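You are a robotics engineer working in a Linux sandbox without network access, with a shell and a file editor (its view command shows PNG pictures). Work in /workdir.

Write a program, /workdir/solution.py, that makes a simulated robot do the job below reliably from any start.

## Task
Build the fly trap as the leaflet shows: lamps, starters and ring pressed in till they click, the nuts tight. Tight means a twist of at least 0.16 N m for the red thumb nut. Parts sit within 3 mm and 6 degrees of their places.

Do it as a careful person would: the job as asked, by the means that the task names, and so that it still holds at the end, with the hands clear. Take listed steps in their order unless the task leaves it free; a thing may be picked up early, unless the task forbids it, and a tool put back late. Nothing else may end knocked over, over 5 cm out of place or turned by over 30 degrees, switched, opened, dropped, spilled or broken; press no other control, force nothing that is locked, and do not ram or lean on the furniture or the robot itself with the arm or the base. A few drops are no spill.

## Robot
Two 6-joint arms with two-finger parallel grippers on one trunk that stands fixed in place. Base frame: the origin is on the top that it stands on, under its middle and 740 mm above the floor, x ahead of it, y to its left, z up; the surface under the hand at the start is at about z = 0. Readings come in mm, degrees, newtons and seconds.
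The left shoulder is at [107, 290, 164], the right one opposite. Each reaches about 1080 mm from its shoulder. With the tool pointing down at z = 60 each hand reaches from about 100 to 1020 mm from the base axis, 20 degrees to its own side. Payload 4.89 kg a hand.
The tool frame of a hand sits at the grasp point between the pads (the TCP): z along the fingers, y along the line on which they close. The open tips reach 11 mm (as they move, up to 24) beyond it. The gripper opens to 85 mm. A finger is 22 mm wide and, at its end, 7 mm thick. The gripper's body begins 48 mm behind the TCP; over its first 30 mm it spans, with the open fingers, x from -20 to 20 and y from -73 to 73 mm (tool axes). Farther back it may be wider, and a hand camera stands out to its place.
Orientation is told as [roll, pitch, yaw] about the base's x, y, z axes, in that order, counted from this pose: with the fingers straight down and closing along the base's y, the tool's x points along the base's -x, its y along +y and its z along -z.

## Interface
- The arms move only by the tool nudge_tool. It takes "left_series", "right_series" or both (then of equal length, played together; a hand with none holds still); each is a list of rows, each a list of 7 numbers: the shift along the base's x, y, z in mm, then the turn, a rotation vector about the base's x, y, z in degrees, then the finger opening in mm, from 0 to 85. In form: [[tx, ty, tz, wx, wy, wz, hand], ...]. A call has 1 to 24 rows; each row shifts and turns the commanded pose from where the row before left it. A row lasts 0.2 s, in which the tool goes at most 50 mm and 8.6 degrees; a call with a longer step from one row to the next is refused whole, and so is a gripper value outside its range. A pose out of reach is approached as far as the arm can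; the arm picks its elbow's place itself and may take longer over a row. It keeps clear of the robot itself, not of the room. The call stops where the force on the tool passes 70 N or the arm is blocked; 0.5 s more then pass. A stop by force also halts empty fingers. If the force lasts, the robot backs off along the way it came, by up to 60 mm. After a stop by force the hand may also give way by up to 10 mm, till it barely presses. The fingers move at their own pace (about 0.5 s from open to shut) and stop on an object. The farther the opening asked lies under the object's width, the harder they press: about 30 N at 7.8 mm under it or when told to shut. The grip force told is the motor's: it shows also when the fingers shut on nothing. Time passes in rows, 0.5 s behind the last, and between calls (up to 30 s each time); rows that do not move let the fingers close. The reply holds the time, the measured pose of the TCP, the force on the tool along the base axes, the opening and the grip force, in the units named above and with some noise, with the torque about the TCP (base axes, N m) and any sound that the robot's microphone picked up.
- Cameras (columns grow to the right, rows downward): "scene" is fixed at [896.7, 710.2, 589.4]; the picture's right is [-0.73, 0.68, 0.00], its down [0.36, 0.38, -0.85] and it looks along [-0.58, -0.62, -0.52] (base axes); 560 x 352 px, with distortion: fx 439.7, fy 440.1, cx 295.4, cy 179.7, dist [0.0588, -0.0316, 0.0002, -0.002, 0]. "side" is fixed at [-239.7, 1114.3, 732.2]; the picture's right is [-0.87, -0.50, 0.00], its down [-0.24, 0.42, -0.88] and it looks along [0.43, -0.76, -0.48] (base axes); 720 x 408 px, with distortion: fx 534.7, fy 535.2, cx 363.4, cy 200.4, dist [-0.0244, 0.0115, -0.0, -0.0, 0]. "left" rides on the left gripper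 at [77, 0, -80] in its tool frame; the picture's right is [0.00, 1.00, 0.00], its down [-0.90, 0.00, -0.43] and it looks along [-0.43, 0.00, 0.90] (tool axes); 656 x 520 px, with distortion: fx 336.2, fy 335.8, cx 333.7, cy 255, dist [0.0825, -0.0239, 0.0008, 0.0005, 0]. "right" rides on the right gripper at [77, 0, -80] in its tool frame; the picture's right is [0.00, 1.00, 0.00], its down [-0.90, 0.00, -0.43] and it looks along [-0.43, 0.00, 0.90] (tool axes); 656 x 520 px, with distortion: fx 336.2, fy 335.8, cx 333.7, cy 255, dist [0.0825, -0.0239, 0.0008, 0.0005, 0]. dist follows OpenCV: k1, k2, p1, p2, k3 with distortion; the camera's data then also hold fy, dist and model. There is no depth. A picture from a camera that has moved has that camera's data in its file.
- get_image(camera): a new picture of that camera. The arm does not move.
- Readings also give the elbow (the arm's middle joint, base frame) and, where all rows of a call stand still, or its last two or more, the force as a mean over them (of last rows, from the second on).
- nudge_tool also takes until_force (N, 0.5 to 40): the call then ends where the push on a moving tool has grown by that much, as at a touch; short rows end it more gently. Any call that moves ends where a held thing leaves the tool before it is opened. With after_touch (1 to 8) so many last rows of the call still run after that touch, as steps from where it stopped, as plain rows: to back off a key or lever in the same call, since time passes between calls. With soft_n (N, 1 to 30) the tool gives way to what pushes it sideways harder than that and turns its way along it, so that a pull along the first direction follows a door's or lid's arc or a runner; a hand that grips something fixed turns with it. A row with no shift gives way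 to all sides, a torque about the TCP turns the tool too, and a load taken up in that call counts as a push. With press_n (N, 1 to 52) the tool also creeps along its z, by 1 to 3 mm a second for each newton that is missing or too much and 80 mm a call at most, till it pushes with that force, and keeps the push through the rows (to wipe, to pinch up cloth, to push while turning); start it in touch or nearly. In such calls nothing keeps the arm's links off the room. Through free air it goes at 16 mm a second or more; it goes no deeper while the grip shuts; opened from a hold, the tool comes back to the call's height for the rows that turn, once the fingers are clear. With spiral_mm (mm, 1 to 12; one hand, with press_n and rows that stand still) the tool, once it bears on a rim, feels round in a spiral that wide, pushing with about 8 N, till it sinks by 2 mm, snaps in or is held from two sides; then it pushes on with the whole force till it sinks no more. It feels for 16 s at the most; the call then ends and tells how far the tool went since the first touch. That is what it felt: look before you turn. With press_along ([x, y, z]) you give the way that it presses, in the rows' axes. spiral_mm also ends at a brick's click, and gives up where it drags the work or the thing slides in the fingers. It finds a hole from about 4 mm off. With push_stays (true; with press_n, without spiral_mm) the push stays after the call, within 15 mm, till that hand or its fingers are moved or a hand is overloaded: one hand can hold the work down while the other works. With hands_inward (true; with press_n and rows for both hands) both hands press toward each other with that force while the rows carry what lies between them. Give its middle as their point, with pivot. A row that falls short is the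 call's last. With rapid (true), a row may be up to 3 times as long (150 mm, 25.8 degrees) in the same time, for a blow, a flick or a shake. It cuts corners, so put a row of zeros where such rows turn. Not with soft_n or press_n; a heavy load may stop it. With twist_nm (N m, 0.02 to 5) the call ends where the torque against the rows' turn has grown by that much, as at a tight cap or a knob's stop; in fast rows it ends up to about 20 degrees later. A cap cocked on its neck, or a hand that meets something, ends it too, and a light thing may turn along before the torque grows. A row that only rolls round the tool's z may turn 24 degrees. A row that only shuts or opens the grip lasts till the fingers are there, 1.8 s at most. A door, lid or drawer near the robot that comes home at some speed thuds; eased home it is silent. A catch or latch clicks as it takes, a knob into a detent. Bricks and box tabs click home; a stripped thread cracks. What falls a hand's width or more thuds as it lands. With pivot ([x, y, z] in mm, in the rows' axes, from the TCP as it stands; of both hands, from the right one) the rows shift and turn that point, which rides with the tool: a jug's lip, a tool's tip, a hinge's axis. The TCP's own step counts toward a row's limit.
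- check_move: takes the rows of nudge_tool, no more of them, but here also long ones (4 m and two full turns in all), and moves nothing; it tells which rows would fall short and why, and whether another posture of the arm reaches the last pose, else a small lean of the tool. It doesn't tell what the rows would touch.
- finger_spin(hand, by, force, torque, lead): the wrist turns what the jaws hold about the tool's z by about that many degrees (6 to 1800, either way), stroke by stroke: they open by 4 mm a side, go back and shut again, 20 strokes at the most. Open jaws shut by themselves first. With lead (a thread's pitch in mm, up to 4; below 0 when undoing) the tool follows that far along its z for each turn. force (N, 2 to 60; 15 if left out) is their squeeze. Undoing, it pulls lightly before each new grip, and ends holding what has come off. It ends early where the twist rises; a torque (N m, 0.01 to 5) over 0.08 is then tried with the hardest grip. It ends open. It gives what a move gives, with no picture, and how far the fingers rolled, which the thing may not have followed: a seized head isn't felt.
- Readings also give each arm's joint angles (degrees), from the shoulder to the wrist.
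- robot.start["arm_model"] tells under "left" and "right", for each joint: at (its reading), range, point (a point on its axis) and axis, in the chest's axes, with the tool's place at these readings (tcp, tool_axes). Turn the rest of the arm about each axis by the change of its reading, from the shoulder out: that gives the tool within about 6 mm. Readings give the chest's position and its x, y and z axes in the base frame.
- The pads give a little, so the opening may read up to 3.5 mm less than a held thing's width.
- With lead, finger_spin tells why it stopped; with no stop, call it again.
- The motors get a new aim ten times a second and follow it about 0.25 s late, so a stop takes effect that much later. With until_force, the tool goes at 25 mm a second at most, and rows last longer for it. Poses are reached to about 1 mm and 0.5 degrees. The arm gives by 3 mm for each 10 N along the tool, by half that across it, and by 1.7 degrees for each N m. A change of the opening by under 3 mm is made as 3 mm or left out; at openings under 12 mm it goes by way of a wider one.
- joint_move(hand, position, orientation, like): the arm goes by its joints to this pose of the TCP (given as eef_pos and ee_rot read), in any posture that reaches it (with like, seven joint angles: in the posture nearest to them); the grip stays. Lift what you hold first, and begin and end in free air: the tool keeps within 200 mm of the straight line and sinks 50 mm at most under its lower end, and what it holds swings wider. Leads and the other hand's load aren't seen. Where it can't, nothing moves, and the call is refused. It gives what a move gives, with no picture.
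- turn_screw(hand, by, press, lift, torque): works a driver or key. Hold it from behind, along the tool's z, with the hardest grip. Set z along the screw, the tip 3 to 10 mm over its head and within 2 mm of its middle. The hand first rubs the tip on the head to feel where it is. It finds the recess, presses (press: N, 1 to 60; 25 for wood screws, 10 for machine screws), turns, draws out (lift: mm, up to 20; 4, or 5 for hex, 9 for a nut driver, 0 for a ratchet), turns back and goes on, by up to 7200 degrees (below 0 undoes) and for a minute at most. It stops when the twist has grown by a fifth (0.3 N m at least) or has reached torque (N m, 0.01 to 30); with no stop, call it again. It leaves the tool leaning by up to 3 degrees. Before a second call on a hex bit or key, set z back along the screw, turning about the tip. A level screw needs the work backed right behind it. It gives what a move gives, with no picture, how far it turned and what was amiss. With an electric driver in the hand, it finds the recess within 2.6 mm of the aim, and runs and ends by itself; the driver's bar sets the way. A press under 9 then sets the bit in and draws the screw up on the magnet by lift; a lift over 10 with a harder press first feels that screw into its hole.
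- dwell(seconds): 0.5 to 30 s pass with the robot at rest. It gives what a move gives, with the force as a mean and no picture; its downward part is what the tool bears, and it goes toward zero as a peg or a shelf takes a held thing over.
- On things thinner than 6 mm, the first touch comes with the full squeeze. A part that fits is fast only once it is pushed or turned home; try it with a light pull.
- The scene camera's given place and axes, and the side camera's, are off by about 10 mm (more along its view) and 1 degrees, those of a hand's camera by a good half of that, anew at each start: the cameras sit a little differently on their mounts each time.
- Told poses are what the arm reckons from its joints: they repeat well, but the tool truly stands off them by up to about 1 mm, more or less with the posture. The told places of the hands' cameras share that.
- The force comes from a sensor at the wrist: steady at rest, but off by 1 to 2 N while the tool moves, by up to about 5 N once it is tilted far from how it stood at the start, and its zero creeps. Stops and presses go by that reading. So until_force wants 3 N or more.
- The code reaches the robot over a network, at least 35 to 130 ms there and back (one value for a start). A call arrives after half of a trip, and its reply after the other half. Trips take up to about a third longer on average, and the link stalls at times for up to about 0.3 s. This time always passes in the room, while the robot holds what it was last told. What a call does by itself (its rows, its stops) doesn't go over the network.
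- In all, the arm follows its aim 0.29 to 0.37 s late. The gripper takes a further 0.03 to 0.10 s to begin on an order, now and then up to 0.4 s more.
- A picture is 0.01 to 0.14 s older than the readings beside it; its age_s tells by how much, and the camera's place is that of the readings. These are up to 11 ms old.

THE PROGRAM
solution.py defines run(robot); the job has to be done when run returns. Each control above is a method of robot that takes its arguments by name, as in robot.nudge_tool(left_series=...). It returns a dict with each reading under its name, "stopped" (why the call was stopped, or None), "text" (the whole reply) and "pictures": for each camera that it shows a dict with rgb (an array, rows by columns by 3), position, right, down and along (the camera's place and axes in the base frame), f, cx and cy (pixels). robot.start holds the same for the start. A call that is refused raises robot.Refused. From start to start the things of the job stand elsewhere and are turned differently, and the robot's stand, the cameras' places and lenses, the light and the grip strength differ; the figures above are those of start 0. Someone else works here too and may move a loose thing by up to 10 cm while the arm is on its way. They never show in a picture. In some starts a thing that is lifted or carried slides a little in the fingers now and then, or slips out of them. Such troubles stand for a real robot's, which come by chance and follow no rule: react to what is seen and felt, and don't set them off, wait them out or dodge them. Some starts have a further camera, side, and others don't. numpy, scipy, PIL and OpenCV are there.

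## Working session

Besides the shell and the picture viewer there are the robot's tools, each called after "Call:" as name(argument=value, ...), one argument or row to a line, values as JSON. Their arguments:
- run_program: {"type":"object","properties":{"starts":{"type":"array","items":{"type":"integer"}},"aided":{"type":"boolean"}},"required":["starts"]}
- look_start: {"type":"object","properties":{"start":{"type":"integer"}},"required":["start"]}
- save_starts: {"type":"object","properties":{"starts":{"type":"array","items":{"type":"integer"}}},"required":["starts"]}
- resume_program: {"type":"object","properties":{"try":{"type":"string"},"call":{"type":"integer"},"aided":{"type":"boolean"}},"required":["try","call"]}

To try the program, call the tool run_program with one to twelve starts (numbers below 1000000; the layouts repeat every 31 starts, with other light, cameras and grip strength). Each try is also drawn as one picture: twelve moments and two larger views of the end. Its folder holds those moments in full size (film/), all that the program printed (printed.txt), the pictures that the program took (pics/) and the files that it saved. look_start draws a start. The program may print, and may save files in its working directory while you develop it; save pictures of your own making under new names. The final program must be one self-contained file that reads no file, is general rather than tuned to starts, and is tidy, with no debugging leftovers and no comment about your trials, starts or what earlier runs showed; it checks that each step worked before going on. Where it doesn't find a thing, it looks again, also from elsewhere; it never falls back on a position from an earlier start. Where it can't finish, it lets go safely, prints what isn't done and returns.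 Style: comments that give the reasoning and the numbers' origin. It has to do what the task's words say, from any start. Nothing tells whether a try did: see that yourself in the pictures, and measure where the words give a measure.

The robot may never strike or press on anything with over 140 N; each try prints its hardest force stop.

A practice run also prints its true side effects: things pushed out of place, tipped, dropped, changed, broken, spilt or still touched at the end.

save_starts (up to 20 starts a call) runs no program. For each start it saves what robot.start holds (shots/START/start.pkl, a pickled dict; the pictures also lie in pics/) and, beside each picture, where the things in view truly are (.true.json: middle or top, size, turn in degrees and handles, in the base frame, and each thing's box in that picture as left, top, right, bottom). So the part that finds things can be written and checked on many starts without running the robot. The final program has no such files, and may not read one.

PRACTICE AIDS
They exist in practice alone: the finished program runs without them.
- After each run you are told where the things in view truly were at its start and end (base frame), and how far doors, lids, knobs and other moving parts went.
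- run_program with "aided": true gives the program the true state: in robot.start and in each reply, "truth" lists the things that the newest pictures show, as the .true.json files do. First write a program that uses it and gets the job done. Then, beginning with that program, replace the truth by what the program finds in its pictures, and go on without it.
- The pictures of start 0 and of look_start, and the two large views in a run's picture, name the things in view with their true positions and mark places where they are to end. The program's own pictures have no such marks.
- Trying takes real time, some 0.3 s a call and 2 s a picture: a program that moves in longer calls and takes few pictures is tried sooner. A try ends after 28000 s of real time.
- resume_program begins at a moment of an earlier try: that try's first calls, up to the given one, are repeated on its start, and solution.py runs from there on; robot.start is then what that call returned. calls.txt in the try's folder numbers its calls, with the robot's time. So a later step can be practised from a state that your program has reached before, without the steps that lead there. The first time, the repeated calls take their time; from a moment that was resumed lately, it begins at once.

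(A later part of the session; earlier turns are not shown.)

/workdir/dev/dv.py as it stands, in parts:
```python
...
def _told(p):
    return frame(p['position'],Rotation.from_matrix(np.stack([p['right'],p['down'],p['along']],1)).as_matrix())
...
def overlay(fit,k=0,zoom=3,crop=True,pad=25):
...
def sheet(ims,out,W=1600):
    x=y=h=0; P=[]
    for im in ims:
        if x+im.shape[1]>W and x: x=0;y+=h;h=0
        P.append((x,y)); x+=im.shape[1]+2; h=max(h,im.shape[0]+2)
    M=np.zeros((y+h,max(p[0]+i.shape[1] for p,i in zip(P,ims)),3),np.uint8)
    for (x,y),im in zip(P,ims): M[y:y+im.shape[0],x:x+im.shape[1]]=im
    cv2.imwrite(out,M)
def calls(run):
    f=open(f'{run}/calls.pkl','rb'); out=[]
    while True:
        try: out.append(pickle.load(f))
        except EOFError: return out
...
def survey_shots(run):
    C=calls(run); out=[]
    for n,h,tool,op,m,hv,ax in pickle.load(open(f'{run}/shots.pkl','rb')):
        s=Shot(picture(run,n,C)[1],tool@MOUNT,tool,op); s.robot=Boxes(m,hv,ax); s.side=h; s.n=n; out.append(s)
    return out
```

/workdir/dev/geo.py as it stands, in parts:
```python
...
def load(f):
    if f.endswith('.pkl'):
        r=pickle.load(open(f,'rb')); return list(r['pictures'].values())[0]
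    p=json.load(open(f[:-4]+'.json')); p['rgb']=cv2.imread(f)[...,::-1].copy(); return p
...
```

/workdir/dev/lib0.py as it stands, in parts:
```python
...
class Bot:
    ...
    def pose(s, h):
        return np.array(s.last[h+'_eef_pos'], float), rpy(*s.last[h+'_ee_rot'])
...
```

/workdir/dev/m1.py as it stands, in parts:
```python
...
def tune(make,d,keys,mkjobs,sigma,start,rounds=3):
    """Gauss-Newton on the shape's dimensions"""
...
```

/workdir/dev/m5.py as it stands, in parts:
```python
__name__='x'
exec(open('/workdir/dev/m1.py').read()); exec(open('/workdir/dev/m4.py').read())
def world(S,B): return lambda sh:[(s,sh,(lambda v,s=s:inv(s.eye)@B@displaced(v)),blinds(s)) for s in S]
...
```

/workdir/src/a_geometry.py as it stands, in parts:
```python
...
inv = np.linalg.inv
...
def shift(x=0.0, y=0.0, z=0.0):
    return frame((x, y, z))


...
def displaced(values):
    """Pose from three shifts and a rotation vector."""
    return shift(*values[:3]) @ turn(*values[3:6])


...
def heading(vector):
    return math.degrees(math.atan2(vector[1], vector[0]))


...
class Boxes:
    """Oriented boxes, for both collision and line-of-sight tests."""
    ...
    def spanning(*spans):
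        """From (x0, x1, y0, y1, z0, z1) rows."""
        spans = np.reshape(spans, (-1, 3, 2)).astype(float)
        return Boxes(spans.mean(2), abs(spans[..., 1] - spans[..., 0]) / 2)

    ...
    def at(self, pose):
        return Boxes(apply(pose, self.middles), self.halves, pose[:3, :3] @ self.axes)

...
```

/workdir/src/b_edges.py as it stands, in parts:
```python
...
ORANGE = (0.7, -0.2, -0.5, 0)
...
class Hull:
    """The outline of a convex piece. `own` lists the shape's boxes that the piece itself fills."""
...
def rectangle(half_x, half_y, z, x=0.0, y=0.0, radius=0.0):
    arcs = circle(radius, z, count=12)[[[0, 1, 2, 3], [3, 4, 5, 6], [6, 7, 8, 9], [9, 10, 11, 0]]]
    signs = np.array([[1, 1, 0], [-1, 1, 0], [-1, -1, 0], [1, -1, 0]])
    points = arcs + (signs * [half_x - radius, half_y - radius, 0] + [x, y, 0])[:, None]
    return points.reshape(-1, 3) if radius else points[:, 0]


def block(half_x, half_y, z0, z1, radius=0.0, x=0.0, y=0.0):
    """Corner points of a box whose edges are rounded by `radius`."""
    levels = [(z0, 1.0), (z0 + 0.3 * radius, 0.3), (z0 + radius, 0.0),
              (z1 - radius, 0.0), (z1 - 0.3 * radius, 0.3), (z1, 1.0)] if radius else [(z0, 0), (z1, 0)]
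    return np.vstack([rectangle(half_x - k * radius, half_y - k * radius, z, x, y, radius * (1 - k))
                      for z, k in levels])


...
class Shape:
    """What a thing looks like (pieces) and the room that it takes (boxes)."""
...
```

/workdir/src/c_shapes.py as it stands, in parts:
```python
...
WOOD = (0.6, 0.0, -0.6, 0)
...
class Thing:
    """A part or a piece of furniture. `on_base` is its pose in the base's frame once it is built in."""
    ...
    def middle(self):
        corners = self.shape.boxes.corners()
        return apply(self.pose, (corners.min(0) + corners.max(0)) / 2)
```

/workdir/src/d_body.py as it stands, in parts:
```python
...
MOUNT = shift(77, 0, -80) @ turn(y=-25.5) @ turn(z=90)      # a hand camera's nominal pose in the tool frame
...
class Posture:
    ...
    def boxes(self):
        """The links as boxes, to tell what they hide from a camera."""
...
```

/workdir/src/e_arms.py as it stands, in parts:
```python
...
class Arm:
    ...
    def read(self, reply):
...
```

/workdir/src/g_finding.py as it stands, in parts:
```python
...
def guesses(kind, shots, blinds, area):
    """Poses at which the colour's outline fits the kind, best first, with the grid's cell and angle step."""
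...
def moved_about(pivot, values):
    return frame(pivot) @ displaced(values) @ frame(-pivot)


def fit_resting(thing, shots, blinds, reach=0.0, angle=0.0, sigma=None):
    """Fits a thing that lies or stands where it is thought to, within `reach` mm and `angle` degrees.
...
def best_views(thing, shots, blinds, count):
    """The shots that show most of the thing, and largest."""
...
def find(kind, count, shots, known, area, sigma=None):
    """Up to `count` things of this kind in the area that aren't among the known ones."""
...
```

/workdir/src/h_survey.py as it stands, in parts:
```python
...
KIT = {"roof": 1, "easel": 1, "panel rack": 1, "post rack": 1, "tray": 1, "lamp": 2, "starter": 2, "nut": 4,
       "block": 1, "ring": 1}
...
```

Call:
run_program(
  starts=[2,5,7,8,11,13],
)

```text
start 2: the program ran to its end; ended at 88 s after 54 calls; force stops 0; side effects: none; picture: runs/008_start2/film.png
truly, at the start (base frame, mm): wide grille middle [467.0, 373.0, 59.0], turned -92.0 degrees; narrow grille middle [396.0, 436.0, 59.0], turned -92.0 degrees; wide grille middle [503.0, 372.0, 59.0], turned -92.0 degrees; narrow grille middle [393.0, 314.0, 59.0], turned -92.0 degrees; yellow trap card middle [431.0, 374.0, 59.0], turned -92.0 degrees; grooved post middle [332.0, 476.0, 72.0], turned -90.0 degrees; grooved post middle [332.0, 440.0, 72.0], turned -90.0 degrees; grooved post middle [332.0, 404.0, 72.0], turned -90.0 degrees; grooved post middle [332.0, 368.0, 72.0], turned -90.0 degrees; fly trap roof middle [425.0, -267.0, 12.0], turned -90.0 degrees; orange catch tray middle [177.0, -25.0, 10.0], turned -89.0 degrees; blue lamp middle [479.0, 551.0, 8.0], turned 115.0 degrees; lamp starter middle [307.0, 573.0, 11.0],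 turned -154.0 degrees; blue lamp middle [611.0, 130.0, 8.0], turned 24.0 degrees; lamp starter middle [237.0, 245.0, 11.0], turned -168.0 degrees; red thumb nut middle [422.0, -411.0, 8.0], turned 178.0 degrees
truly, at the end (base frame, mm): wide grille middle [467.0, 373.0, 59.0], turned -92.0 degrees; narrow grille middle [396.0, 436.0, 59.0], turned -92.0 degrees; wide grille middle [503.0, 372.0, 59.0], turned -92.0 degrees; narrow grille middle [393.0, 314.0, 59.0], turned -92.0 degrees; yellow trap card middle [431.0, 374.0, 59.0], turned -92.0 degrees; grooved post middle [332.0, 476.0, 72.0], turned -90.0 degrees; grooved post middle [332.0, 440.0, 72.0], turned -90.0 degrees; grooved post middle [332.0, 404.0, 72.0], turned -90.0 degrees; grooved post middle [332.0, 368.0, 72.0], turned -90.0 degrees; fly trap roof middle [425.0, -267.0, 12.0], turned -90.0 degrees; orange catch tray middle [177.0, -25.0, 10.0], turned -89.0 degrees; blue lamp middle [479.0, 551.0, 8.0], turned 115.0 degrees; lamp starter middle [307.0, 573.0, 11.0], turned -154.0 degrees; blue lamp middle [611.0, 130.0, 8.0], turned 24.0 degrees; lamp starter middle [237.0, 245.0, 11.0], turned -168.0 degrees; red thumb nut middle [422.0, -411.0, 8.0], turned 178.0 degrees
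no way for the left arm

start 5: the program ran to its end; ended at 90 s after 54 calls; force stops 0; side effects: none; picture: runs/008_start5/film.png
truly, at the start (base frame, mm): wide grille middle [511.0, 168.0, 59.0], turned -97.0 degrees; narrow grille middle [447.0, 237.0, 59.0], turned -97.0 degrees; wide grille middle [547.0, 164.0, 59.0], turned -97.0 degrees; narrow grille middle [433.0, 116.0, 59.0], turned -97.0 degrees; yellow trap card middle [476.0, 173.0, 59.0], turned -97.0 degrees; grooved post middle [370.0, 292.0, 72.0], turned -94.0 degrees; grooved post middle [368.0, 256.0, 72.0], turned -94.0 degrees; grooved post middle [365.0, 220.0, 72.0], turned -94.0 degrees; grooved post middle [362.0, 184.0, 72.0], turned -94.0 degrees; fly trap roof middle [465.0, -425.0, 12.0], turned -90.0 degrees; orange catch tray middle [122.0, -235.0, 10.0], turned -172.0 degrees; blue lamp middle [86.0, 161.0, 8.0], turned 105.0 degrees; lamp starter middle [236.0, -110.0, 11.0], turned 40.0 degrees; blue lamp middle [101.0, -90.0, 8.0], turned -66.0 degrees; lamp starter middle [258.0, 266.0, 11.0], turned -161.0 degrees; red thumb nut middle [285.0, -467.0, 8.0], turned -13.0 degrees
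truly, at the end (base frame, mm): wide grille middle [511.0, 168.0, 59.0], turned -97.0 degrees; narrow grille middle [447.0, 237.0, 59.0], turned -97.0 degrees; wide grille middle [547.0, 164.0, 59.0], turned -97.0 degrees; narrow grille middle [433.0, 116.0, 59.0], turned -97.0 degrees; yellow trap card middle [476.0, 173.0, 59.0], turned -97.0 degrees; grooved post middle [370.0, 292.0, 72.0], turned -94.0 degrees; grooved post middle [368.0, 256.0, 72.0], turned -94.0 degrees; grooved post middle [365.0, 220.0, 72.0], turned -94.0 degrees; grooved post middle [362.0, 184.0, 72.0], turned -94.0 degrees; fly trap roof middle [465.0, -425.0, 12.0], turned -90.0 degrees; orange catch tray middle [122.0, -235.0, 10.0], turned -172.0 degrees; blue lamp middle [86.0, 161.0, 8.0], turned 105.0 degrees; lamp starter middle [236.0, -110.0, 11.0], turned 40.0 degrees; blue lamp middle [101.0, -90.0, 8.0], turned -66.0 degrees; lamp starter middle [258.0, 266.0, 11.0], turned -161.0 degrees; red thumb nut middle [285.0, -467.0, 8.0], turned -13.0 degrees

start 7: the program ran to its end; ended at 91 s after 56 calls; force stops 0; side effects: none; picture: runs/008_start7/film.png
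truly, at the start (base frame, mm): wide grille middle [598.0, 189.0, 59.0], turned -86.0 degrees; narrow grille middle [522.0, 244.0, 59.0], turned -86.0 degrees; wide grille middle [634.0, 191.0, 59.0], turned -86.0 degrees; narrow grille middle [531.0, 122.0, 59.0], turned -86.0 degrees; yellow trap card middle [562.0, 186.0, 59.0], turned -86.0 degrees; grooved post middle [410.0, 312.0, 72.0], turned -96.0 degrees; grooved post middle [406.0, 277.0, 72.0], turned -96.0 degrees; grooved post middle [402.0, 241.0, 72.0], turned -96.0 degrees; grooved post middle [398.0, 205.0, 72.0], turned -96.0 degrees; fly trap roof middle [465.0, -325.0, 12.0], turned -90.0 degrees; orange catch tray middle [262.0, -287.0, 10.0], turned 27.0 degrees; blue lamp middle [361.0, 455.0, 8.0], turned -110.0 degrees; lamp starter middle [189.0, 70.0, 11.0], turned -78.0 degrees; blue lamp middle [99.0, 245.0, 8.0], turned -38.0 degrees; lamp starter middle [147.0, 332.0, 11.0], turned -134.0 degrees; red thumb nut middle [322.0, -412.0, 8.0], turned 70.0 degrees
truly, at the end (base frame, mm): wide grille middle [598.0, 189.0, 59.0], turned -86.0 degrees; narrow grille middle [522.0, 244.0, 59.0], turned -86.0 degrees; wide grille middle [634.0, 191.0, 59.0], turned -86.0 degrees; narrow grille middle [531.0, 122.0, 59.0], turned -86.0 degrees; yellow trap card middle [562.0, 186.0, 59.0], turned -86.0 degrees; grooved post middle [410.0, 312.0, 72.0], turned -96.0 degrees; grooved post middle [406.0, 277.0, 72.0], turned -96.0 degrees; grooved post middle [402.0, 241.0, 72.0], turned -96.0 degrees; grooved post middle [398.0, 205.0, 72.0], turned -96.0 degrees; fly trap roof middle [465.0, -325.0, 12.0], turned -90.0 degrees; orange catch tray middle [262.0, -287.0, 10.0], turned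 27.0 degrees; blue lamp middle [361.0, 455.0, 8.0], turned -110.0 degrees; lamp starter middle [189.0, 70.0, 11.0], turned -78.0 degrees; blue lamp middle [99.0, 245.0, 8.0], turned -38.0 degrees; lamp starter middle [147.0, 332.0, 11.0], turned -134.0 degrees; red thumb nut middle [322.0, -412.0, 8.0], turned 70.0 degrees

start 8: the program ran to its end; ended at 97 s after 60 calls; force stops 0; side effects: none; picture: runs/008_start8/film.png
truly, at the start (base frame, mm): wide grille middle [544.0, 329.0, 59.0], turned -83.0 degrees; narrow grille middle [466.0, 381.0, 59.0], turned -83.0 degrees; wide grille middle [580.0, 333.0, 59.0], turned -83.0 degrees; narrow grille middle [480.0, 260.0, 59.0], turned -83.0 degrees; yellow trap card middle [509.0, 325.0, 59.0], turned -83.0 degrees; grooved post middle [346.0, 456.0, 72.0], turned -87.0 degrees; grooved post middle [348.0, 420.0, 72.0], turned -87.0 degrees; grooved post middle [349.0, 384.0, 72.0], turned -87.0 degrees; grooved post middle [351.0, 348.0, 72.0], turned -87.0 degrees; fly trap roof middle [399.0, -225.0, 12.0], turned -82.0 degrees; orange catch tray middle [160.0, -74.0, 10.0], turned -174.0 degrees; blue lamp middle [359.0, 184.0, 8.0], turned -98.0 degrees; lamp starter middle [124.0, 143.0, 11.0], turned 32.0 degrees; blue lamp middle [209.0, 65.0, 8.0], turned 149.0 degrees; lamp starter middle [280.0, 259.0, 11.0], turned -145.0 degrees; red thumb nut middle [247.0, -237.0, 8.0], turned 86.0 degrees
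truly, at the end (base frame, mm): wide grille middle [544.0, 329.0, 59.0], turned -83.0 degrees; narrow grille middle [466.0, 381.0, 59.0], turned -83.0 degrees; wide grille middle [580.0, 333.0, 59.0], turned -83.0 degrees; narrow grille middle [480.0, 260.0, 59.0], turned -83.0 degrees; yellow trap card middle [509.0, 325.0, 59.0], turned -83.0 degrees; grooved post middle [346.0, 456.0, 72.0], turned -87.0 degrees; grooved post middle [348.0, 420.0, 72.0], turned -87.0 degrees; grooved post middle [349.0, 384.0, 72.0], turned -87.0 degrees; grooved post middle [351.0, 348.0, 72.0], turned -87.0 degrees; fly trap roof middle [399.0, -225.0, 12.0], turned -82.0 degrees; orange catch tray middle [160.0, -74.0, 10.0], turned -174.0 degrees; blue lamp middle [359.0, 184.0, 8.0], turned -98.0 degrees; lamp starter middle [124.0, 143.0, 11.0], turned 32.0 degrees; blue lamp middle [209.0, 65.0, 8.0], turned 149.0 degrees; lamp starter middle [280.0, 259.0, 11.0], turned -145.0 degrees; red thumb nut middle [247.0, -237.0, 8.0], turned 86.0 degrees

start 11: the program ran to its end; ended at 90 s after 54 calls; force stops 0; side effects: none; picture: runs/008_start11/film.png
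truly, at the start (base frame, mm): wide grille middle [496.0, 221.0, 59.0], turned -105.0 degrees; narrow grille middle [443.0, 299.0, 59.0], turned -105.0 degrees; wide grille middle [531.0, 212.0, 59.0], turned -105.0 degrees; narrow grille middle [410.0, 182.0, 59.0], turned -105.0 degrees; yellow trap card middle [461.0, 231.0, 59.0], turned -105.0 degrees; grooved post middle [329.0, 329.0, 72.0], turned -89.0 degrees; grooved post middle [330.0, 293.0, 72.0], turned -89.0 degrees; grooved post middle [330.0, 257.0, 72.0], turned -89.0 degrees; grooved post middle [331.0, 221.0, 72.0], turned -89.0 degrees; fly trap roof middle [434.0, -295.0, 12.0], turned -91.0 degrees; orange catch tray middle [416.0, -548.0, 10.0], turned 70.0 degrees; blue lamp middle [397.0, 411.0, 8.0], turned -82.0 degrees; lamp starter middle [58.0, 165.0, 11.0], turned -144.0 degrees; blue lamp middle [197.0, 12.0, 8.0], turned 175.0 degrees; lamp starter middle [156.0, 371.0, 11.0], turned 80.0 degrees; red thumb nut middle [190.0, -530.0, 8.0], turned -31.0 degrees
truly, at the end (base frame, mm): wide grille middle [496.0, 221.0, 59.0], turned -105.0 degrees; narrow grille middle [443.0, 299.0, 59.0], turned -105.0 degrees; wide grille middle [531.0, 212.0, 59.0], turned -105.0 degrees; narrow grille middle [410.0, 182.0, 59.0], turned -105.0 degrees; yellow trap card middle [461.0, 231.0, 59.0], turned -105.0 degrees; grooved post middle [329.0, 329.0, 72.0], turned -89.0 degrees; grooved post middle [330.0, 293.0, 72.0], turned -89.0 degrees; grooved post middle [330.0, 257.0, 72.0], turned -89.0 degrees; grooved post middle [331.0, 221.0, 72.0], turned -89.0 degrees; fly trap roof middle [434.0, -295.0, 12.0], turned -91.0 degrees; orange catch tray middle [416.0, -548.0, 10.0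], turned 70.0 degrees; blue lamp middle [397.0, 411.0, 8.0], turned -82.0 degrees; lamp starter middle [58.0, 165.0, 11.0], turned -144.0 degrees; blue lamp middle [197.0, 12.0, 8.0], turned 175.0 degrees; lamp starter middle [156.0, 371.0, 11.0], turned 80.0 degrees; red thumb nut middle [190.0, -530.0, 8.0], turned -31.0 degrees

start 13: the program ran to its end; ended at 102 s after 60 calls; force stops 0; side effects: none; picture: runs/008_start13/film.png
truly, at the start (base frame, mm): wide grille middle [423.0, 259.0, 59.0], turned -85.0 degrees; narrow grille middle [346.0, 314.0, 59.0], turned -85.0 degrees; wide grille middle [459.0, 262.0, 59.0], turned -85.0 degrees; narrow grille middle [356.0, 192.0, 59.0], turned -85.0 degrees; yellow trap card middle [387.0, 256.0, 59.0], turned -85.0 degrees; grooved post middle [272.0, 394.0, 72.0], turned -90.0 degrees; grooved post middle [272.0, 358.0, 72.0], turned -90.0 degrees; grooved post middle [272.0, 322.0, 72.0], turned -90.0 degrees; grooved post middle [272.0, 286.0, 72.0], turned -90.0 degrees; fly trap roof middle [411.0, -261.0, 12.0], turned -89.0 degrees; orange catch tray middle [52.0, -292.0, 10.0], turned 82.0 degrees; blue lamp middle [171.0, 94.0, 8.0], turned 137.0 degrees; lamp starter middle [519.0, 243.0, 11.0], turned -33.0 degrees; blue lamp middle [169.0, -23.0, 8.0], turned -97.0 degrees; lamp starter middle [18.0, 175.0, 11.0], turned -93.0 degrees; red thumb nut middle [219.0, -98.0, 8.0], turned 13.0 degrees
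truly, at the end (base frame, mm): wide grille middle [423.0, 259.0, 59.0], turned -85.0 degrees; narrow grille middle [346.0, 314.0, 59.0], turned -85.0 degrees; wide grille middle [459.0, 262.0, 59.0], turned -85.0 degrees; narrow grille middle [356.0, 192.0, 59.0], turned -85.0 degrees; yellow trap card middle [387.0, 256.0, 59.0], turned -85.0 degrees; grooved post middle [272.0, 394.0, 72.0], turned -90.0 degrees; grooved post middle [272.0, 358.0, 72.0], turned -90.0 degrees; grooved post middle [272.0, 322.0, 72.0], turned -90.0 degrees; grooved post middle [272.0, 286.0, 72.0], turned -90.0 degrees; fly trap roof middle [411.0, -261.0, 12.0], turned -89.0 degrees; orange catch tray middle [52.0, -292.0, 10.0], turned 82.0 degrees; blue lamp middle [171.0, 94.0, 8.0], turned 137.0 degrees; lamp starter middle [519.0, 243.0, 11.0], turned -33.0 degrees; blue lamp middle [169.0, -23.0, 8.0], turned -97.0 degrees; lamp starter middle [18.0, 175.0, 11.0], turned -93.0 degrees; red thumb nut middle [219.0, -98.0, 8.0], turned 13.0 degrees
```

```bash
cd /workdir; grep -h -A1 -B1 wall runs/008_start*/log.txt | grep -v "^--" | cut -c1-230| grep -v "True\|False"; tail -12 runs/008_start2/log.txt; cat >> dev/dv.py <<'E'
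def calibrated(run):
    S=survey_shots(run); fx=pickle.load(open(f'{run}/fix.pkl','rb'))
    for s in S: s.eye=s.tool@MOUNT@displaced(fx[s.side])
    return S,fx
E
cat > dev/t_find.py <<'E'
exec(open('/workdir/dev/dv.py').read())
import time
ims=[]
for k in map(int,sys.argv[2:]):
    S,fx=calibrated(f'runs/008_start{k}'); known=[Thing('base',fx['base'])]; line=[]; S=S[:int(sys.argv[1])]
    for kind,n in KIT.items():
        t=time.process_time(); F=find(kind,n,S,known,(-60,760,fx['wall'],fx['wall']+1300)); known+=F
        line.append(f"{kind}{'!!' if len(F)<n else ''}({time.process_time()-t:.1f}s) "+' '.join('%d,%d,%d'%(*f.middle()[:2],heading(f.pose[:3,1])-90) for f in F))
    print(k,' | '.join(line))
E
python dev/t_find.py 16 2 5 7 8 11 13
```

```text
[30 46s c4]    fit [20, 22, 24, 26, 28, 30, 20, 22] [0.98 0.96 0.98 0.96 0.95 0.96 0.88 0.86] 5137 [ 6.27 -5.08 -2.75  1.15 -0.11 -0.04  0.07  0.11 -0.16 -0.15]
[30 46s c4] wall -694.0 base [374.98 -49.99  -0.16] [ 5.01 -0.53 -8.55  0.11 -0.24  0.14] [ 6.27 -5.08 -2.75  1.15 -0.11 -0.04]
[32 47s c4]    fit [22, 24, 26, 28, 30, 32, 22, 24] [0.97 0.96 0.96 0.97 0.94 0.97 0.64 0.64] 5104 [-3.24 -3.97 -4.52 -0.03  0.13  0.19  0.13 -0.08 -0.45  0.  ]
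[32 47s c4] wall -632.0 base [325.24   0.    -0.45] [-1.03 -4.21 -0.74  0.09 -0.44 -0.38] [-3.24 -3.97 -4.52 -0.03  0.13  0.19]
[32 46s c4]    fit [22, 24, 26, 28, 30, 32, 22, 24] [0.96 0.95 0.95 0.97 0.94 0.96 0.81 0.86] 5515 [ 4.7   3.37 13.03  0.56 -0.35  0.59 -0.97 -0.62 -0.73 -0.21]
[32 46s c4] wall -548.0 base [374.19  99.53  -0.73] [ 5.3   1.74  6.37 -0.52  0.58  0.05] [ 4.7   3.37 13.03  0.56 -0.35  0.59]
[29 43s c4]    fit [19, 21, 23, 25, 27, 29, 19, 21] [0.98 0.97 0.96 0.98 0.94 0.97 0.81 0.81] 5298 [-0.26  5.02  2.31 -0.45  0.16  0.04  0.17 -0.22 -0.09  0.11]
[29 43s c4] wall -790.0 base [ 374.85 -148.59   -0.09] [  0.66  -3.26 -10.69   0.04   0.02   0.33] [-0.26  5.02  2.31 -0.45  0.16  0.04]
[32 47s c4]    fit [22, 24, 26, 28, 30, 32, 22, 24] [0.98 0.93 0.98 0.95 0.96 0.97 0.71 0.75] 5120 [ 2.87  0.69 -5.26  0.21  0.08 -0.29  0.14  0.37 -0.1  -0.04]
[32 47s c4] wall -692.0 base [374.82 -49.63  -0.1 ] [ 3.3  -8.51  3.3   0.1   0.25 -0.19] [ 2.87  0.69 -5.26  0.21  0.08 -0.29]
[32 45s c4]    fit [22, 24, 26, 28, 30, 32, 22, 24] [0.95 0.95 0.96 0.94 0.92 0.94 0.82 0.79] 5203 [ 6.37 -1.64 -2.18 -0.54  0.37 -0.13 -0.22  0.34  0.85 -0.01]
[32 45s c4] wall -596.0 base [374.97  50.38   0.85] [ 0.36  7.35  0.89 -0.04  0.74  0.27] [ 6.37 -1.64 -2.18 -0.54  0.37 -0.13]
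[34 51s c4] left [480. 392. 500.] True
[36 54s c4] right [ 330. -198.  500.] True
[38 57s c4] left [200. 250. 500.] True
[38 57s c4] right [ 200. -250.  500.] False
[40 60s c4] left [448.99 202.   469.85] True
[42 63s c4] right [130.    38.69 453.15] True
[45 70s c4] left [130.   -38.69 453.15] True
[47 75s c5] left [480. 602. 500.] True
[47 75s c5] trouble no way for the left arm
[49 77s c5] right [ 307.93 -253.3   482.96] True
[51 81s c5] left [330. 302. 500.] True
[54 88s c5] right [330. 102. 500.] True
2 roof(1.1s) 423,-267,0 | easel!!(0.4s)  | panel rack!!(0.8s)  | post rack!!(0.9s)  | tray(0.8s) 184,-33,-268 | lamp!!(1.0s) 479,551,24 | starter(2.4s) 237,244,-168 306,573,-154 | nut!!(3.2s) 271,-281,1 419,-411,-3 | block!!(1.6s)  | ring(1.5s) 200,488,-265
5 roof(1.1s) 465,-425,0 | easel(0.3s) 653,-424,0 | panel rack!!(0.7s)  | post rack!!(1.1s)  | tray(0.9s) 121,-235,-81 | lamp(1.0s) 100,-88,-156 86,161,14 | starter(2.2s) 235,-110,-140 258,265,-163 | nut(3.0s) 312,-392,40 471,-572,-182 269,-363,-137 284,-467,-10 | block!!(1.4s)  | ring(1.5s) 198,153,-181
7 roof(1.4s) 465,-325,0 | easel(0.3s) 651,-323,0 | panel rack!!(0.4s)  | post rack(0.7s) 397,203,-5 | tray!!(0.6s)  | lamp(0.8s) 359,455,-200 98,245,-128 | starter(2.4s) 188,70,-258 145,332,45 | nut(3.2s) 153,-118,1 360,-534,-1 133,-325,88 321,-412,-32 | block!!(1.5s)  | ring(1.7s) 273,43,44
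8 roof(1.0s) 399,-225,7 | easel(0.3s) 654,-227,0 | panel rack!!(0.4s)  | post rack(0.8s) 350,345,-177 | tray!!(0.8s)  | lamp(0.9s) 358,184,-187 209,65,59 | starter(2.0s) 279,259,-144 123,142,32 | nut(3.0s) 247,-237,64 270,-339,36 214,-301,-4 158,-308,-3 | block(1.3s) 566,433,6 | ring(1.5s) 337,514,9
11 roof(1.2s) 434,-295,0 | easel(0.4s) 651,-325,0 | panel rack!!(0.6s)  | post rack(0.9s) 331,218,-178 | tray!!(0.5s)  | lamp(1.0s) 197,11,84 395,410,-171 | starter(1.8s) 56,164,-144 155,370,-98 | nut(2.8s) 231,-304,43 181,-143,14 178,-408,2 189,-529,5 | block!!(1.4s)  | ring(1.7s) 218,180,0
13 roof(1.5s) 412,-261,0 | easel(0.4s) 604,-273,0 | panel rack!!(0.8s)  | post rack!!(1.0s)  | tray(0.5s) 51,-293,-186 | lamp(1.0s) 171,94,46 169,-23,-186 | starter(1.9s) 17,174,-92 519,243,-212 | nut(3.0s) 219,-97,-225 268,-480,5 162,-332,38 265,-160,-97 | block!!(1.6s)  | ring(1.6s) 195,194,5
```

```bash
cd /workdir; cat > dev/t_find2.py <<'E'
exec(open('/workdir/dev/dv.py').read())
ims=[]
for arg in sys.argv[1:]:
    k,kind=arg.split(':'); kind=kind.replace('_',' ')
    S,fx=calibrated(f'runs/008_start{k}'); known=[Thing('base',fx['base'])]; S=S[:16]; bl=known[0].boxes()
    G=guesses(kind,S,bl,(-60,760,fx['wall'],fx['wall']+1300))
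    print(arg,len(G),end=': ')
    for j,(score,pose,cell,step) in enumerate(G[:5]):
        t=Thing(kind,pose); V=best_views(t,S,bl,2); f=fit_resting(t,V,bl,3*cell,step)
        print('%.2f>%.2f(%d) %d,%d,%d |'%(score,f.share,f.count,*t.pose[:2,3],heading(t.pose[:3,0])),end=' ')
        if j==0: ims+=[overlay(f,i,2.5 if 'rack' not in kind else 1.5,pad=15) for i in range(len(V))]
    print()
sheet(ims,'tmp/a.png')
E
python dev/t_find2.py 2:tray 7:tray 8:tray 2:panel_rack 8:panel_rack 5:post_rack 13:post_rack 5:block 2:nut 2:easel
```

```text
2:tray 6: 1.22>0.51(212) 191,-23,1 | 1.14>0.45(230) 188,-23,-178 | 1.09>0.46(228) 183,-28,-88 | 1.06>0.57(159) 184,-20,91 | 1.03>0.13(233) 189,-12,126 | 
7:tray 4: 1.32>0.52(236) 257,-275,117 | 1.21>0.42(236) 256,-274,-62 | 1.07>0.42(238) 255,-282,-152 | 1.06>0.32(202) 261,-279,27 | 
8:tray 6: 1.21>0.53(182) 160,-86,-84 | 1.12>0.47(171) 161,-87,96 | 1.04>0.43(166) 157,-92,-173 | 1.03>0.28(165) 164,-92,5 | 1.01>0.16(168) 164,-77,52 | 
2:panel_rack 6: 0.89>0.51(346) 449,373,-1 | 0.89>0.51(347) 449,373,178 | 0.75>0.33(391) 424,323,90 | 0.75>0.33(394) 424,323,-89 | 0.71>0.25(317) 424,425,88 | 
8:panel_rack 2: 1.07>0.49(300) 525,326,7 | 1.07>0.46(299) 525,326,-173 | 
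5:post_rack 10: 0.89>0.48(257) 361,180,-4 | 0.89>0.45(258) 361,180,175 | 0.80>0.34(174) 545,169,173 | 0.80>0.34(175) 545,169,-6 | 0.72>0.28(215) 451,169,173 | 
13:post_rack 8: 0.96>0.49(294) 271,283,0 | 0.96>0.48(293) 271,283,-179 | 0.74>0.33(311) 435,265,4 | 0.74>0.34(312) 435,265,-175 | 0.59>0.05(331) 364,172,83 | 
5:block 64: 0.85>0.34(74) 257,192,0 | 0.85>0.35(75) 257,192,90 | 0.85>0.33(75) 255,194,172 | 0.85>0.35(75) 257,195,-90 | 0.82>0.39(62) 551,265,82 | 
2:nut 38: 1.12>0.79(28) 419,-411,-3 | 1.12>0.79(28) 419,-411,86 | 1.12>0.79(28) 419,-411,176 | 1.12>0.79(28) 419,-411,-93 | 1.11>0.50(64) 177,-166,0 | 
2:easel 2: 0.88>0.54(118) 564,-173,1 | 0.88>0.00(0) 550,-168,180 | 
```

View /workdir/tmp/a.png

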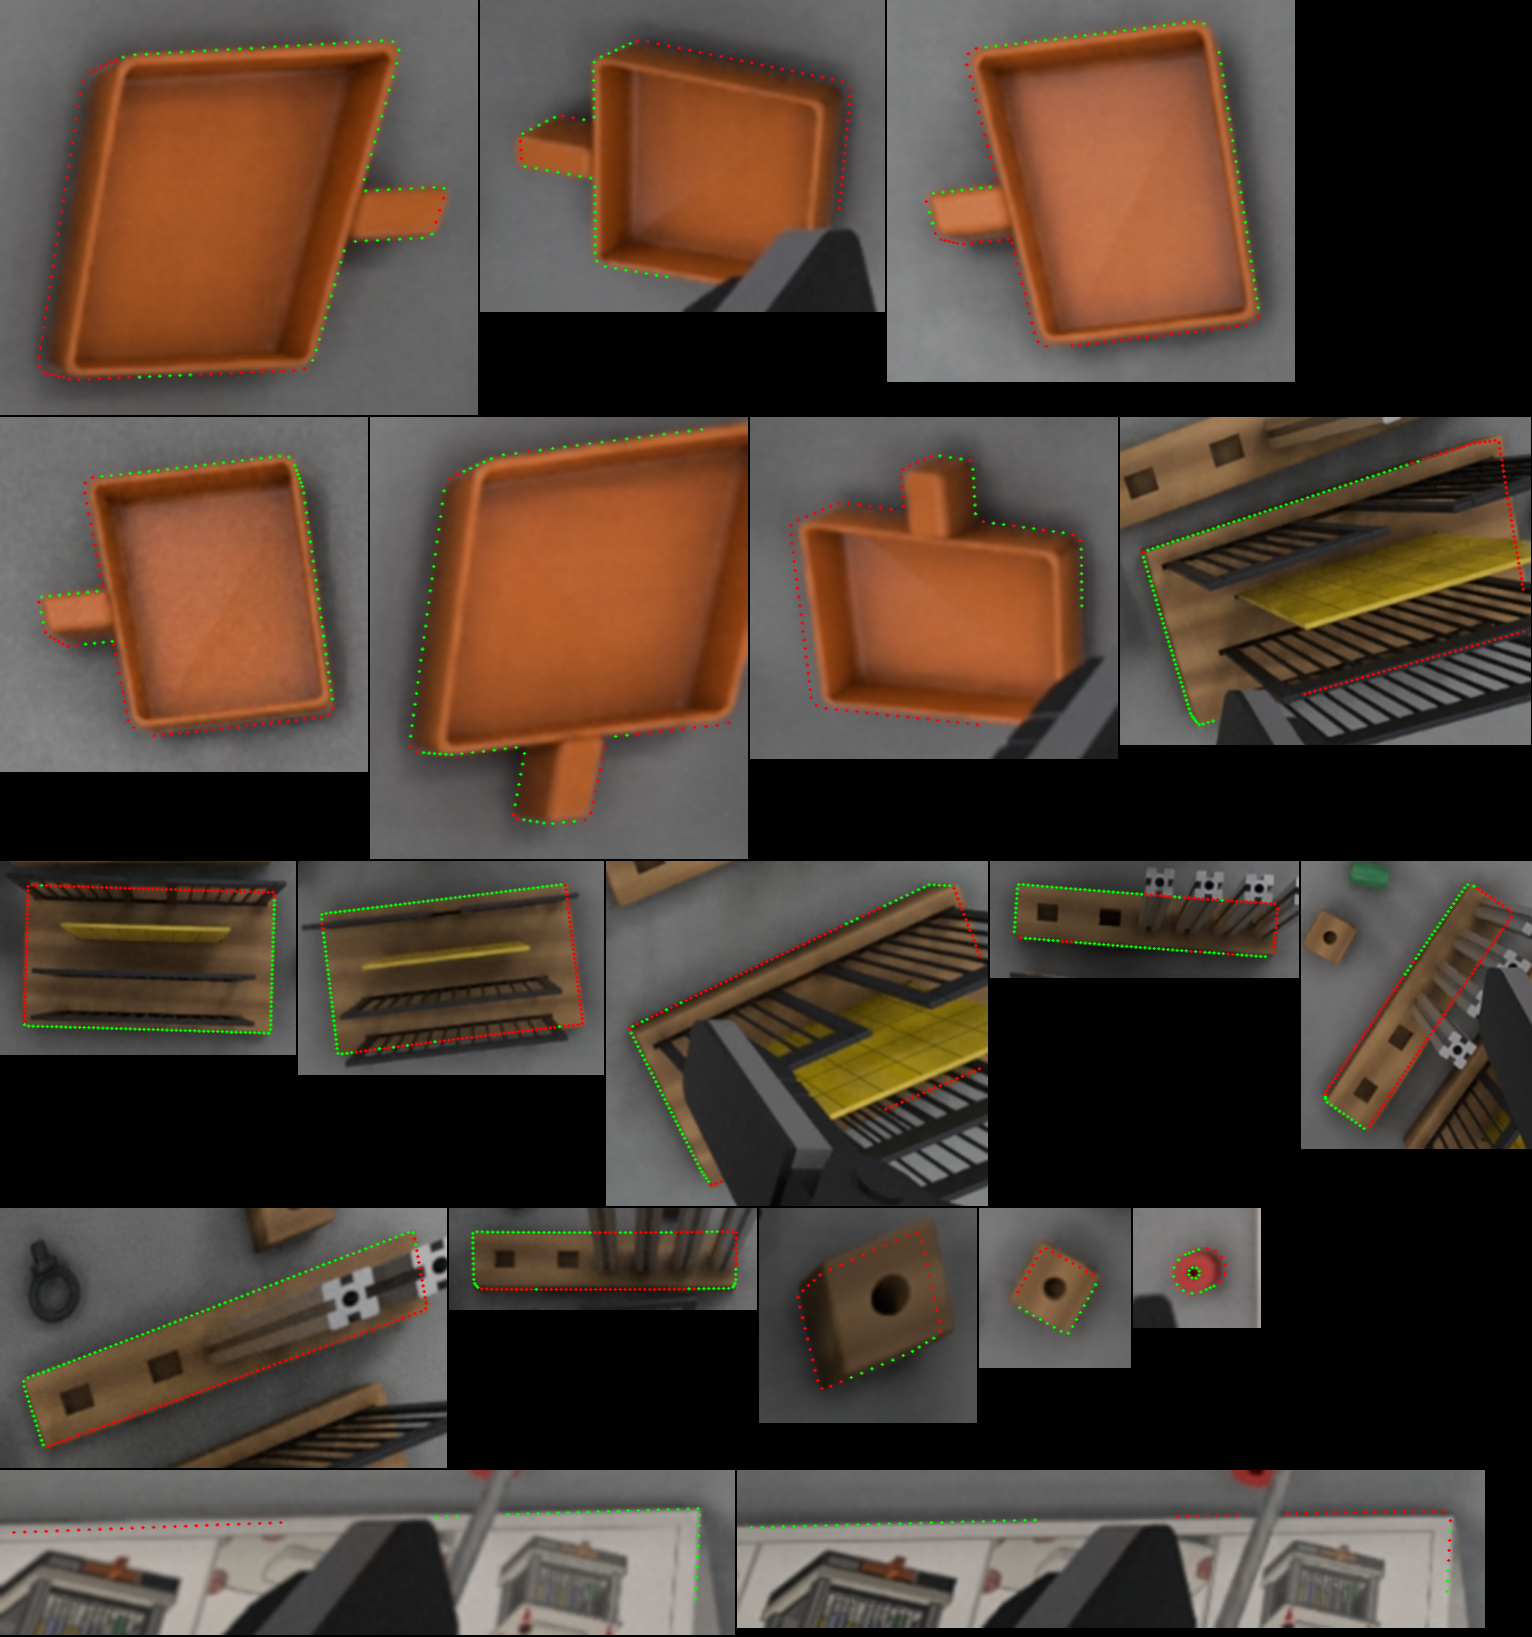

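```bash
cd /workdir; python - <<'E'
exec(open('/workdir/dev/dv.py').read())
for k in (2,8):
    run=f'runs/008_start{k}'; C=calls(run)
    for side in ('left','right'):
        L=[]
        for n,h,tool,*_ in pickle.load(open(f'{run}/shots.pkl','rb')):
            if h!=side: continue
            p=C[n][2]['pictures'][h]; T=_told(p)@inv(MOUNT)
            nxt=C[n+1][2] if n+1<len(C) else None
            L.append(T[:3,3]-tool[:3,3])
        print(k,side,np.array(L).round(1).tolist())
import glob
sz={}
for f in glob.glob('shots/*/pics/*.true.json'):
    for t in json.load(open(f))['things']: sz.setdefault(t['name'],set()).add(tuple(t['size']))
print(sz)
E
cat dev/m1.py | head -40
```

```text
2 left [[0.5, 1.6, 0.3], [0.4, 1.6, 0.5], [0.3, 1.6, 0.3], [-0.1, 1.5, 0.6], [0.1, 1.3, 0.5], [0.5, 1.9, 0.6], [-0.0, 1.8, 0.2], [0.0, 1.7, 0.4], [-0.0, 1.8, 0.7], [0.3, 1.5, 0.5], [0.1, 2.0, 0.4], [0.2, 1.7, 0.6], [-0.2, 1.3, 0.3], [-0.1, 1.6, 0.5]]
2 right [[-0.7, -0.6, -1.0], [-0.5, -0.0, -0.9], [-0.8, -0.3, -0.9], [-0.4, -0.3, -1.0], [-0.8, 0.0, -0.9], [-0.5, -0.5, -0.9], [-0.6, -0.1, -0.7], [-0.6, 0.0, -1.0], [-0.7, -0.3, -0.9], [-0.8, -0.0, -0.9]]
8 left [[-2.2, 0.4, 0.5], [-1.9, 0.4, 0.3], [-2.2, 0.6, 0.4], [-1.9, 0.5, 0.1], [-1.4, 1.2, -0.2], [-1.8, 1.3, 0.2], [-1.8, 0.3, 0.3], [-1.1, 0.1, 0.2], [-2.2, 0.5, 0.6], [-1.7, 1.0, 0.2], [-2.3, 0.7, 0.1], [-1.0, 1.1, 0.0], [-2.2, 0.6, 0.2], [-1.6, 1.2, 0.2], [-1.3, 1.1, 0.4]]
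8 right [[0.2, -0.3, -0.7], [0.3, -0.3, -0.9], [-0.1, -0.9, -1.1], [0.0, -0.7, -1.0], [0.5, -0.5, -0.8], [0.0, -0.8, -1.0], [0.1, -0.5, -0.5], [-0.1, -0.6, -0.9], [0.4, -0.4, -0.8], [0.3, -0.3, -0.5], [0.5, -0.3, -0.8]]
{'wide grille': {(172.0, 4.0, 106.0)}, 'narrow grille': {(92.0, 4.0, 106.0)}, 'yellow trap card': {(130.0, 3.0, 105.0)}, 'grooved post': {(20.0, 20.0, 112.0)}, 'fly trap roof': {(224.0, 144.0, 23.0)}, 'orange catch tray': {(90.0, 106.0, 20.0)}, 'blue lamp': {(36.0, 19.0, 102.0)}, 'lamp starter': {(21.0, 21.0, 36.0)}, 'red thumb nut': {(24.0, 24.0, 15.0)}}
exec(open('/workdir/dev/dv.py').read())
def tipz(g): return -33.1+math.sqrt(57.5**2-(g/2-5.65)**2)
def hand(g):
    t=tipz(g); return Boxes.spanning(*[(-11,11,s*g/2,s*(g/2+14),t-38,t) for s in (1,-1)],*[(-20,20,s*(g/2-2),s*(g/2+30),t-60,t-38) for s in (1,-1)])
def blinds(s): return hand(s.opening).grown(3).at(inv(s.eye)@s.tool)
def base(d):
    P=[Mark(rectangle(d['vl'],d['vw'],45,d['vx'],(k-3.5)*d['vp'],d['vw']-.1),DARK,[0]) for k in range(8)]
    for s in (1,-1):
        P+=[Mark(rectangle(d['lx'],d['ly'],45,d['lcx'],s*d['lcy']),DARK,[0]),Mark(circle(d['sr'],45,d['scx'],s*d['scy']),DARK,[0])]
        for t in (1,-1): P.append(Mark(rectangle(d['p'],d['p'],45,t*d['px'],s*d['py']),DARK,[0]))
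    P.append(Mark(rectangle(d['cw'],d['cl'],45,d['cx']),DARK,[0]))
    P.append(Hull(block(d['hx'],d['hy'],d['z0'],45,2),BRIGHT,[0]))
    return Shape(P,Boxes.spanning((-70,70,-110,110,0,45),*[(t*53-4,t*53+4,s*93-4,s*93+4,45,175) for s in (1,-1) for t in (1,-1)]))
def tune(make,d,keys,mkjobs,sigma,start,rounds=3):
    """Gauss-Newton on the shape's dimensions"""
    for r in range(rounds):
        f=Fit(mkjobs(make(d)),sigma,start=start); start=f.values
        tr=f.trace(2.0); fo=[t.edges(1.3) for t in tr]; tg,w=(np.concatenate(c) for c in zip(*fo))
        here,J=f.slopes(tr); cols=[]
        for k in keys:
            e=dict(d); e[k]+=0.1; t2=[Trace(*j,f.values,1.0) for j in mkjobs(make(e))]; c=[]
            for a,b in zip(tr,t2):
                if not len(a.start): continue
                i=(norm(a.start[:,None]-b.start[None],axis=2)+6*norm(a.normals[:,None]-b.normals[None],axis=2)).argmin(1)
                v=((b.start[i]-a.start)*unit(a.normals+b.normals[i])).sum(1)/0.1; c.append(np.clip(v,-8,8))
            cols.append(np.concatenate(c))
        J=np.c_[J,np.array(cols).T]; W=w/(1+(tg/0.7)**2)
        x=np.linalg.solve(J.T@(J*W[:,None])+np.diag(np.r_[np.array(sigma,float)**-2.,np.full(len(keys),0.5)]),J.T@(W*tg)-np.r_[f.values/np.array(sigma)**2,np.zeros(len(keys))])
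        for k,v in zip(keys,x[len(sigma):]): d[k]+=v
        start=start+x[:len(sigma)]
    f=Fit(mkjobs(make(d)),sigma,start=start)
    print({k:round(float(v),2) for k,v in d.items()},f.values,round(f.share,2)); return f
if __name__=='__main__':
    D=dict(vl=9,vw=3,vx=-35,vp=11.8,lx=7,ly=9,lcx=-8,lcy=27,sr=11.7,scx=-8,scy=66,p=10.5,px=53,py=93,cw=1.7,cl=65.7,cx=28,hx=70,hy=110,z0=27)
    S=[loadshot(f'runs/004_start0/{n}.pkl') for n in ['base_top','base_top2','base_obl','base_obl2','base_front']]
    B=shift(376,-0.4,0)
    mk=lambda sh:[(s,sh,(lambda v,s=s:inv(s.told@displaced(v[:6]))@B@displaced([v[6],v[7],0,0,0,v[8]])),blinds(s)) for s in S]
    sg=[10,10,10,1,1,1,10,10,5]
    f=tune(base,D,[k for k in D],mk,sg,[-1.62,5.27,5.82,0.39,0.76,0.16,0,0,0]); print(f.shares,f.doubt)
    sheet([overlay(f,k,2) for k in (0,4)],'tmp/o.png')
```

```bash
cd /workdir; cat > dev/m6.py <<'E'
exec(open('/workdir/dev/m1.py').read().split("if __name__")[0])
def tune_thing(run,kind,make,D,keys,nv=6,extra=Boxes(),pose=None,sig=(10,10,0.05,0.05,0.05,10)):
    S,fx=calibrated(run); bl=Thing('base',fx['base']).boxes()
    if pose is None: pose=guesses(kind,S,bl,(-60,760,fx['wall'],fx['wall']+1300))[0][1]
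    t=Thing(kind,pose); t.shape=make(D); V=best_views(t,S,bl,nv); fit_resting(t,V,bl,8,6)
    m=t.middle(); P=t.pose
    mk=lambda sh:[(s,sh,(lambda v,s=s:inv(s.eye)@moved_about(m,v)@P),(s.robot+bl+extra.at(P)).at(inv(s.eye))) for s in V]
    f=tune(make,dict(D),keys,mk,sig,np.zeros(6),5); return f
if __name__=='__main__':
    ims=[]
    def tray(d):
        box = np.vstack([rectangle(d['x0'],d['y0'], d['z0'], radius=4),rectangle(d['x1'],d['y1'], d['z1'], radius=4)])
        return Shape([Hull(box, ORANGE, [0]), Hull(block(d['hl'], d['hw'], 0.5, d['hz'], 1.5, x=-40-d['hl']), ORANGE, [1])],Boxes.spanning((-40, 40, -45, 45, 0, 20), (-66, -40, -7, 7, 0, 20)))
    D=dict(x0=39.5,y0=44.5,z0=0.3,x1=39.5,y1=44.5,z1=19.7,hl=13,hw=7,hz=19.5)
    for k in (2,5,7,8,11):
        f=tune_thing(f'runs/008_start{k}','tray',tray,D,['x0','y0','x1','y1','z1','hl','hw','hz']); 
        if k in (7,8): ims+=[overlay(f,i,3,pad=10) for i in (0,1)]
    def board(d): return Shape([Hull(block(d['x'],d['y'],0,d['z'],2),WOOD,[0])],Boxes.spanning((-d['x'],d['x'],-d['y'],d['y'],0,d['z'])))
    for k in (5,7,8,11,13):
        tune_thing(f'runs/008_start{k}','post rack',board,dict(x=24,y=124,z=16),['x','y','z'],8)
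    for k in (2,5,7,8,11,13):
        tune_thing(f'runs/008_start{k}','panel rack',board,dict(x=67,y=117,z=20),['x','y','z'],8)
    f=tune_thing(f'runs/008_start5','block',board,dict(x=20,y=20,z=20),['x','y','z'],8,pose=shift(257,192)); ims+=[overlay(f,i,3,pad=10) for i in (0,1)]
    sheet(ims,'tmp/a.png')
E
python dev/m6.py
```

```text
{'x0': 39.33, 'y0': 43.35, 'z0': 0.3, 'x1': 39.83, 'y1': 45.01, 'z1': 17.19, 'hl': 12.31, 'hw': 6.7, 'hz': 19.69} [ 0.16 -0.04 -0.   -0.    0.    0.02] 0.89
{'x0': 39.82, 'y0': 43.81, 'z0': 0.3, 'x1': 39.84, 'y1': 45.54, 'z1': 16.35, 'hl': 13.08, 'hw': 6.68, 'hz': 18.73} [ 0.33 -0.4   0.   -0.    0.    0.26] 0.95
{'x0': 39.08, 'y0': 42.92, 'z0': 0.3, 'x1': 40.17, 'y1': 45.04, 'z1': 17.75, 'hl': 12.49, 'hw': 6.45, 'hz': 21.01} [-0.13 -0.03  0.    0.   -0.    0.03] 0.98
{'x0': 38.73, 'y0': 43.69, 'z0': 0.3, 'x1': 40.25, 'y1': 45.26, 'z1': 16.66, 'hl': 12.64, 'hw': 6.69, 'hz': 18.95} [ 0.31  0.18 -0.   -0.   -0.    0.17] 0.95
{'x0': 37.88, 'y0': 43.91, 'z0': 0.3, 'x1': 39.96, 'y1': 44.64, 'z1': 18.47, 'hl': 12.38, 'hw': 5.86, 'hz': 21.06} [-0.15 -0.31  0.    0.   -0.    0.21] 0.97
{'x': 24.45, 'y': 124.36, 'z': 17.62} [0.81 0.39 0.   0.   0.   0.02] 0.64
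{'x': 24.46, 'y': 124.2, 'z': 17.18} [-0.11 -0.02  0.   -0.    0.   -0.33] 0.72
{'x': 24.61, 'y': 124.36, 'z': 16.53} [0.47 0.38 0.   0.   0.   0.1 ] 0.8
{'x': 24.48, 'y': 124.15, 'z': 17.4} [-0.36  0.18  0.    0.   -0.   -0.32] 0.78
{'x': 24.78, 'y': 124.49, 'z': 16.07} [-0.17  0.39  0.    0.   -0.    0.09] 0.69
{'x': 67.48, 'y': 117.64, 'z': 22.4} [-0.74 -0.46  0.    0.    0.   -0.04] 0.69
{'x': 67.31, 'y': 117.3, 'z': 23.37} [ 0.16  0.33  0.    0.01 -0.   -0.4 ] 0.58
{'x': 67.25, 'y': 117.79, 'z': 22.13} [-0.66  0.93  0.01  0.01  0.01 -0.27] 0.65
{'x': 67.58, 'y': 117.69, 'z': 21.93} [-0.25  0.76  0.    0.    0.    0.18] 0.66
{'x': 67.39, 'y': 117.28, 'z': 22.71} [ 0.25  0.11  0.    0.    0.   -0.11] 0.63
{'x': 67.81, 'y': 117.96, 'z': 21.19} [-1.29  0.97  0.    0.    0.   -0.03] 0.65
{'x': 19.24, 'y': 19.19, 'z': 20.14} [ 0.31  0.38  0.   -0.    0.    1.01] 0.74
```

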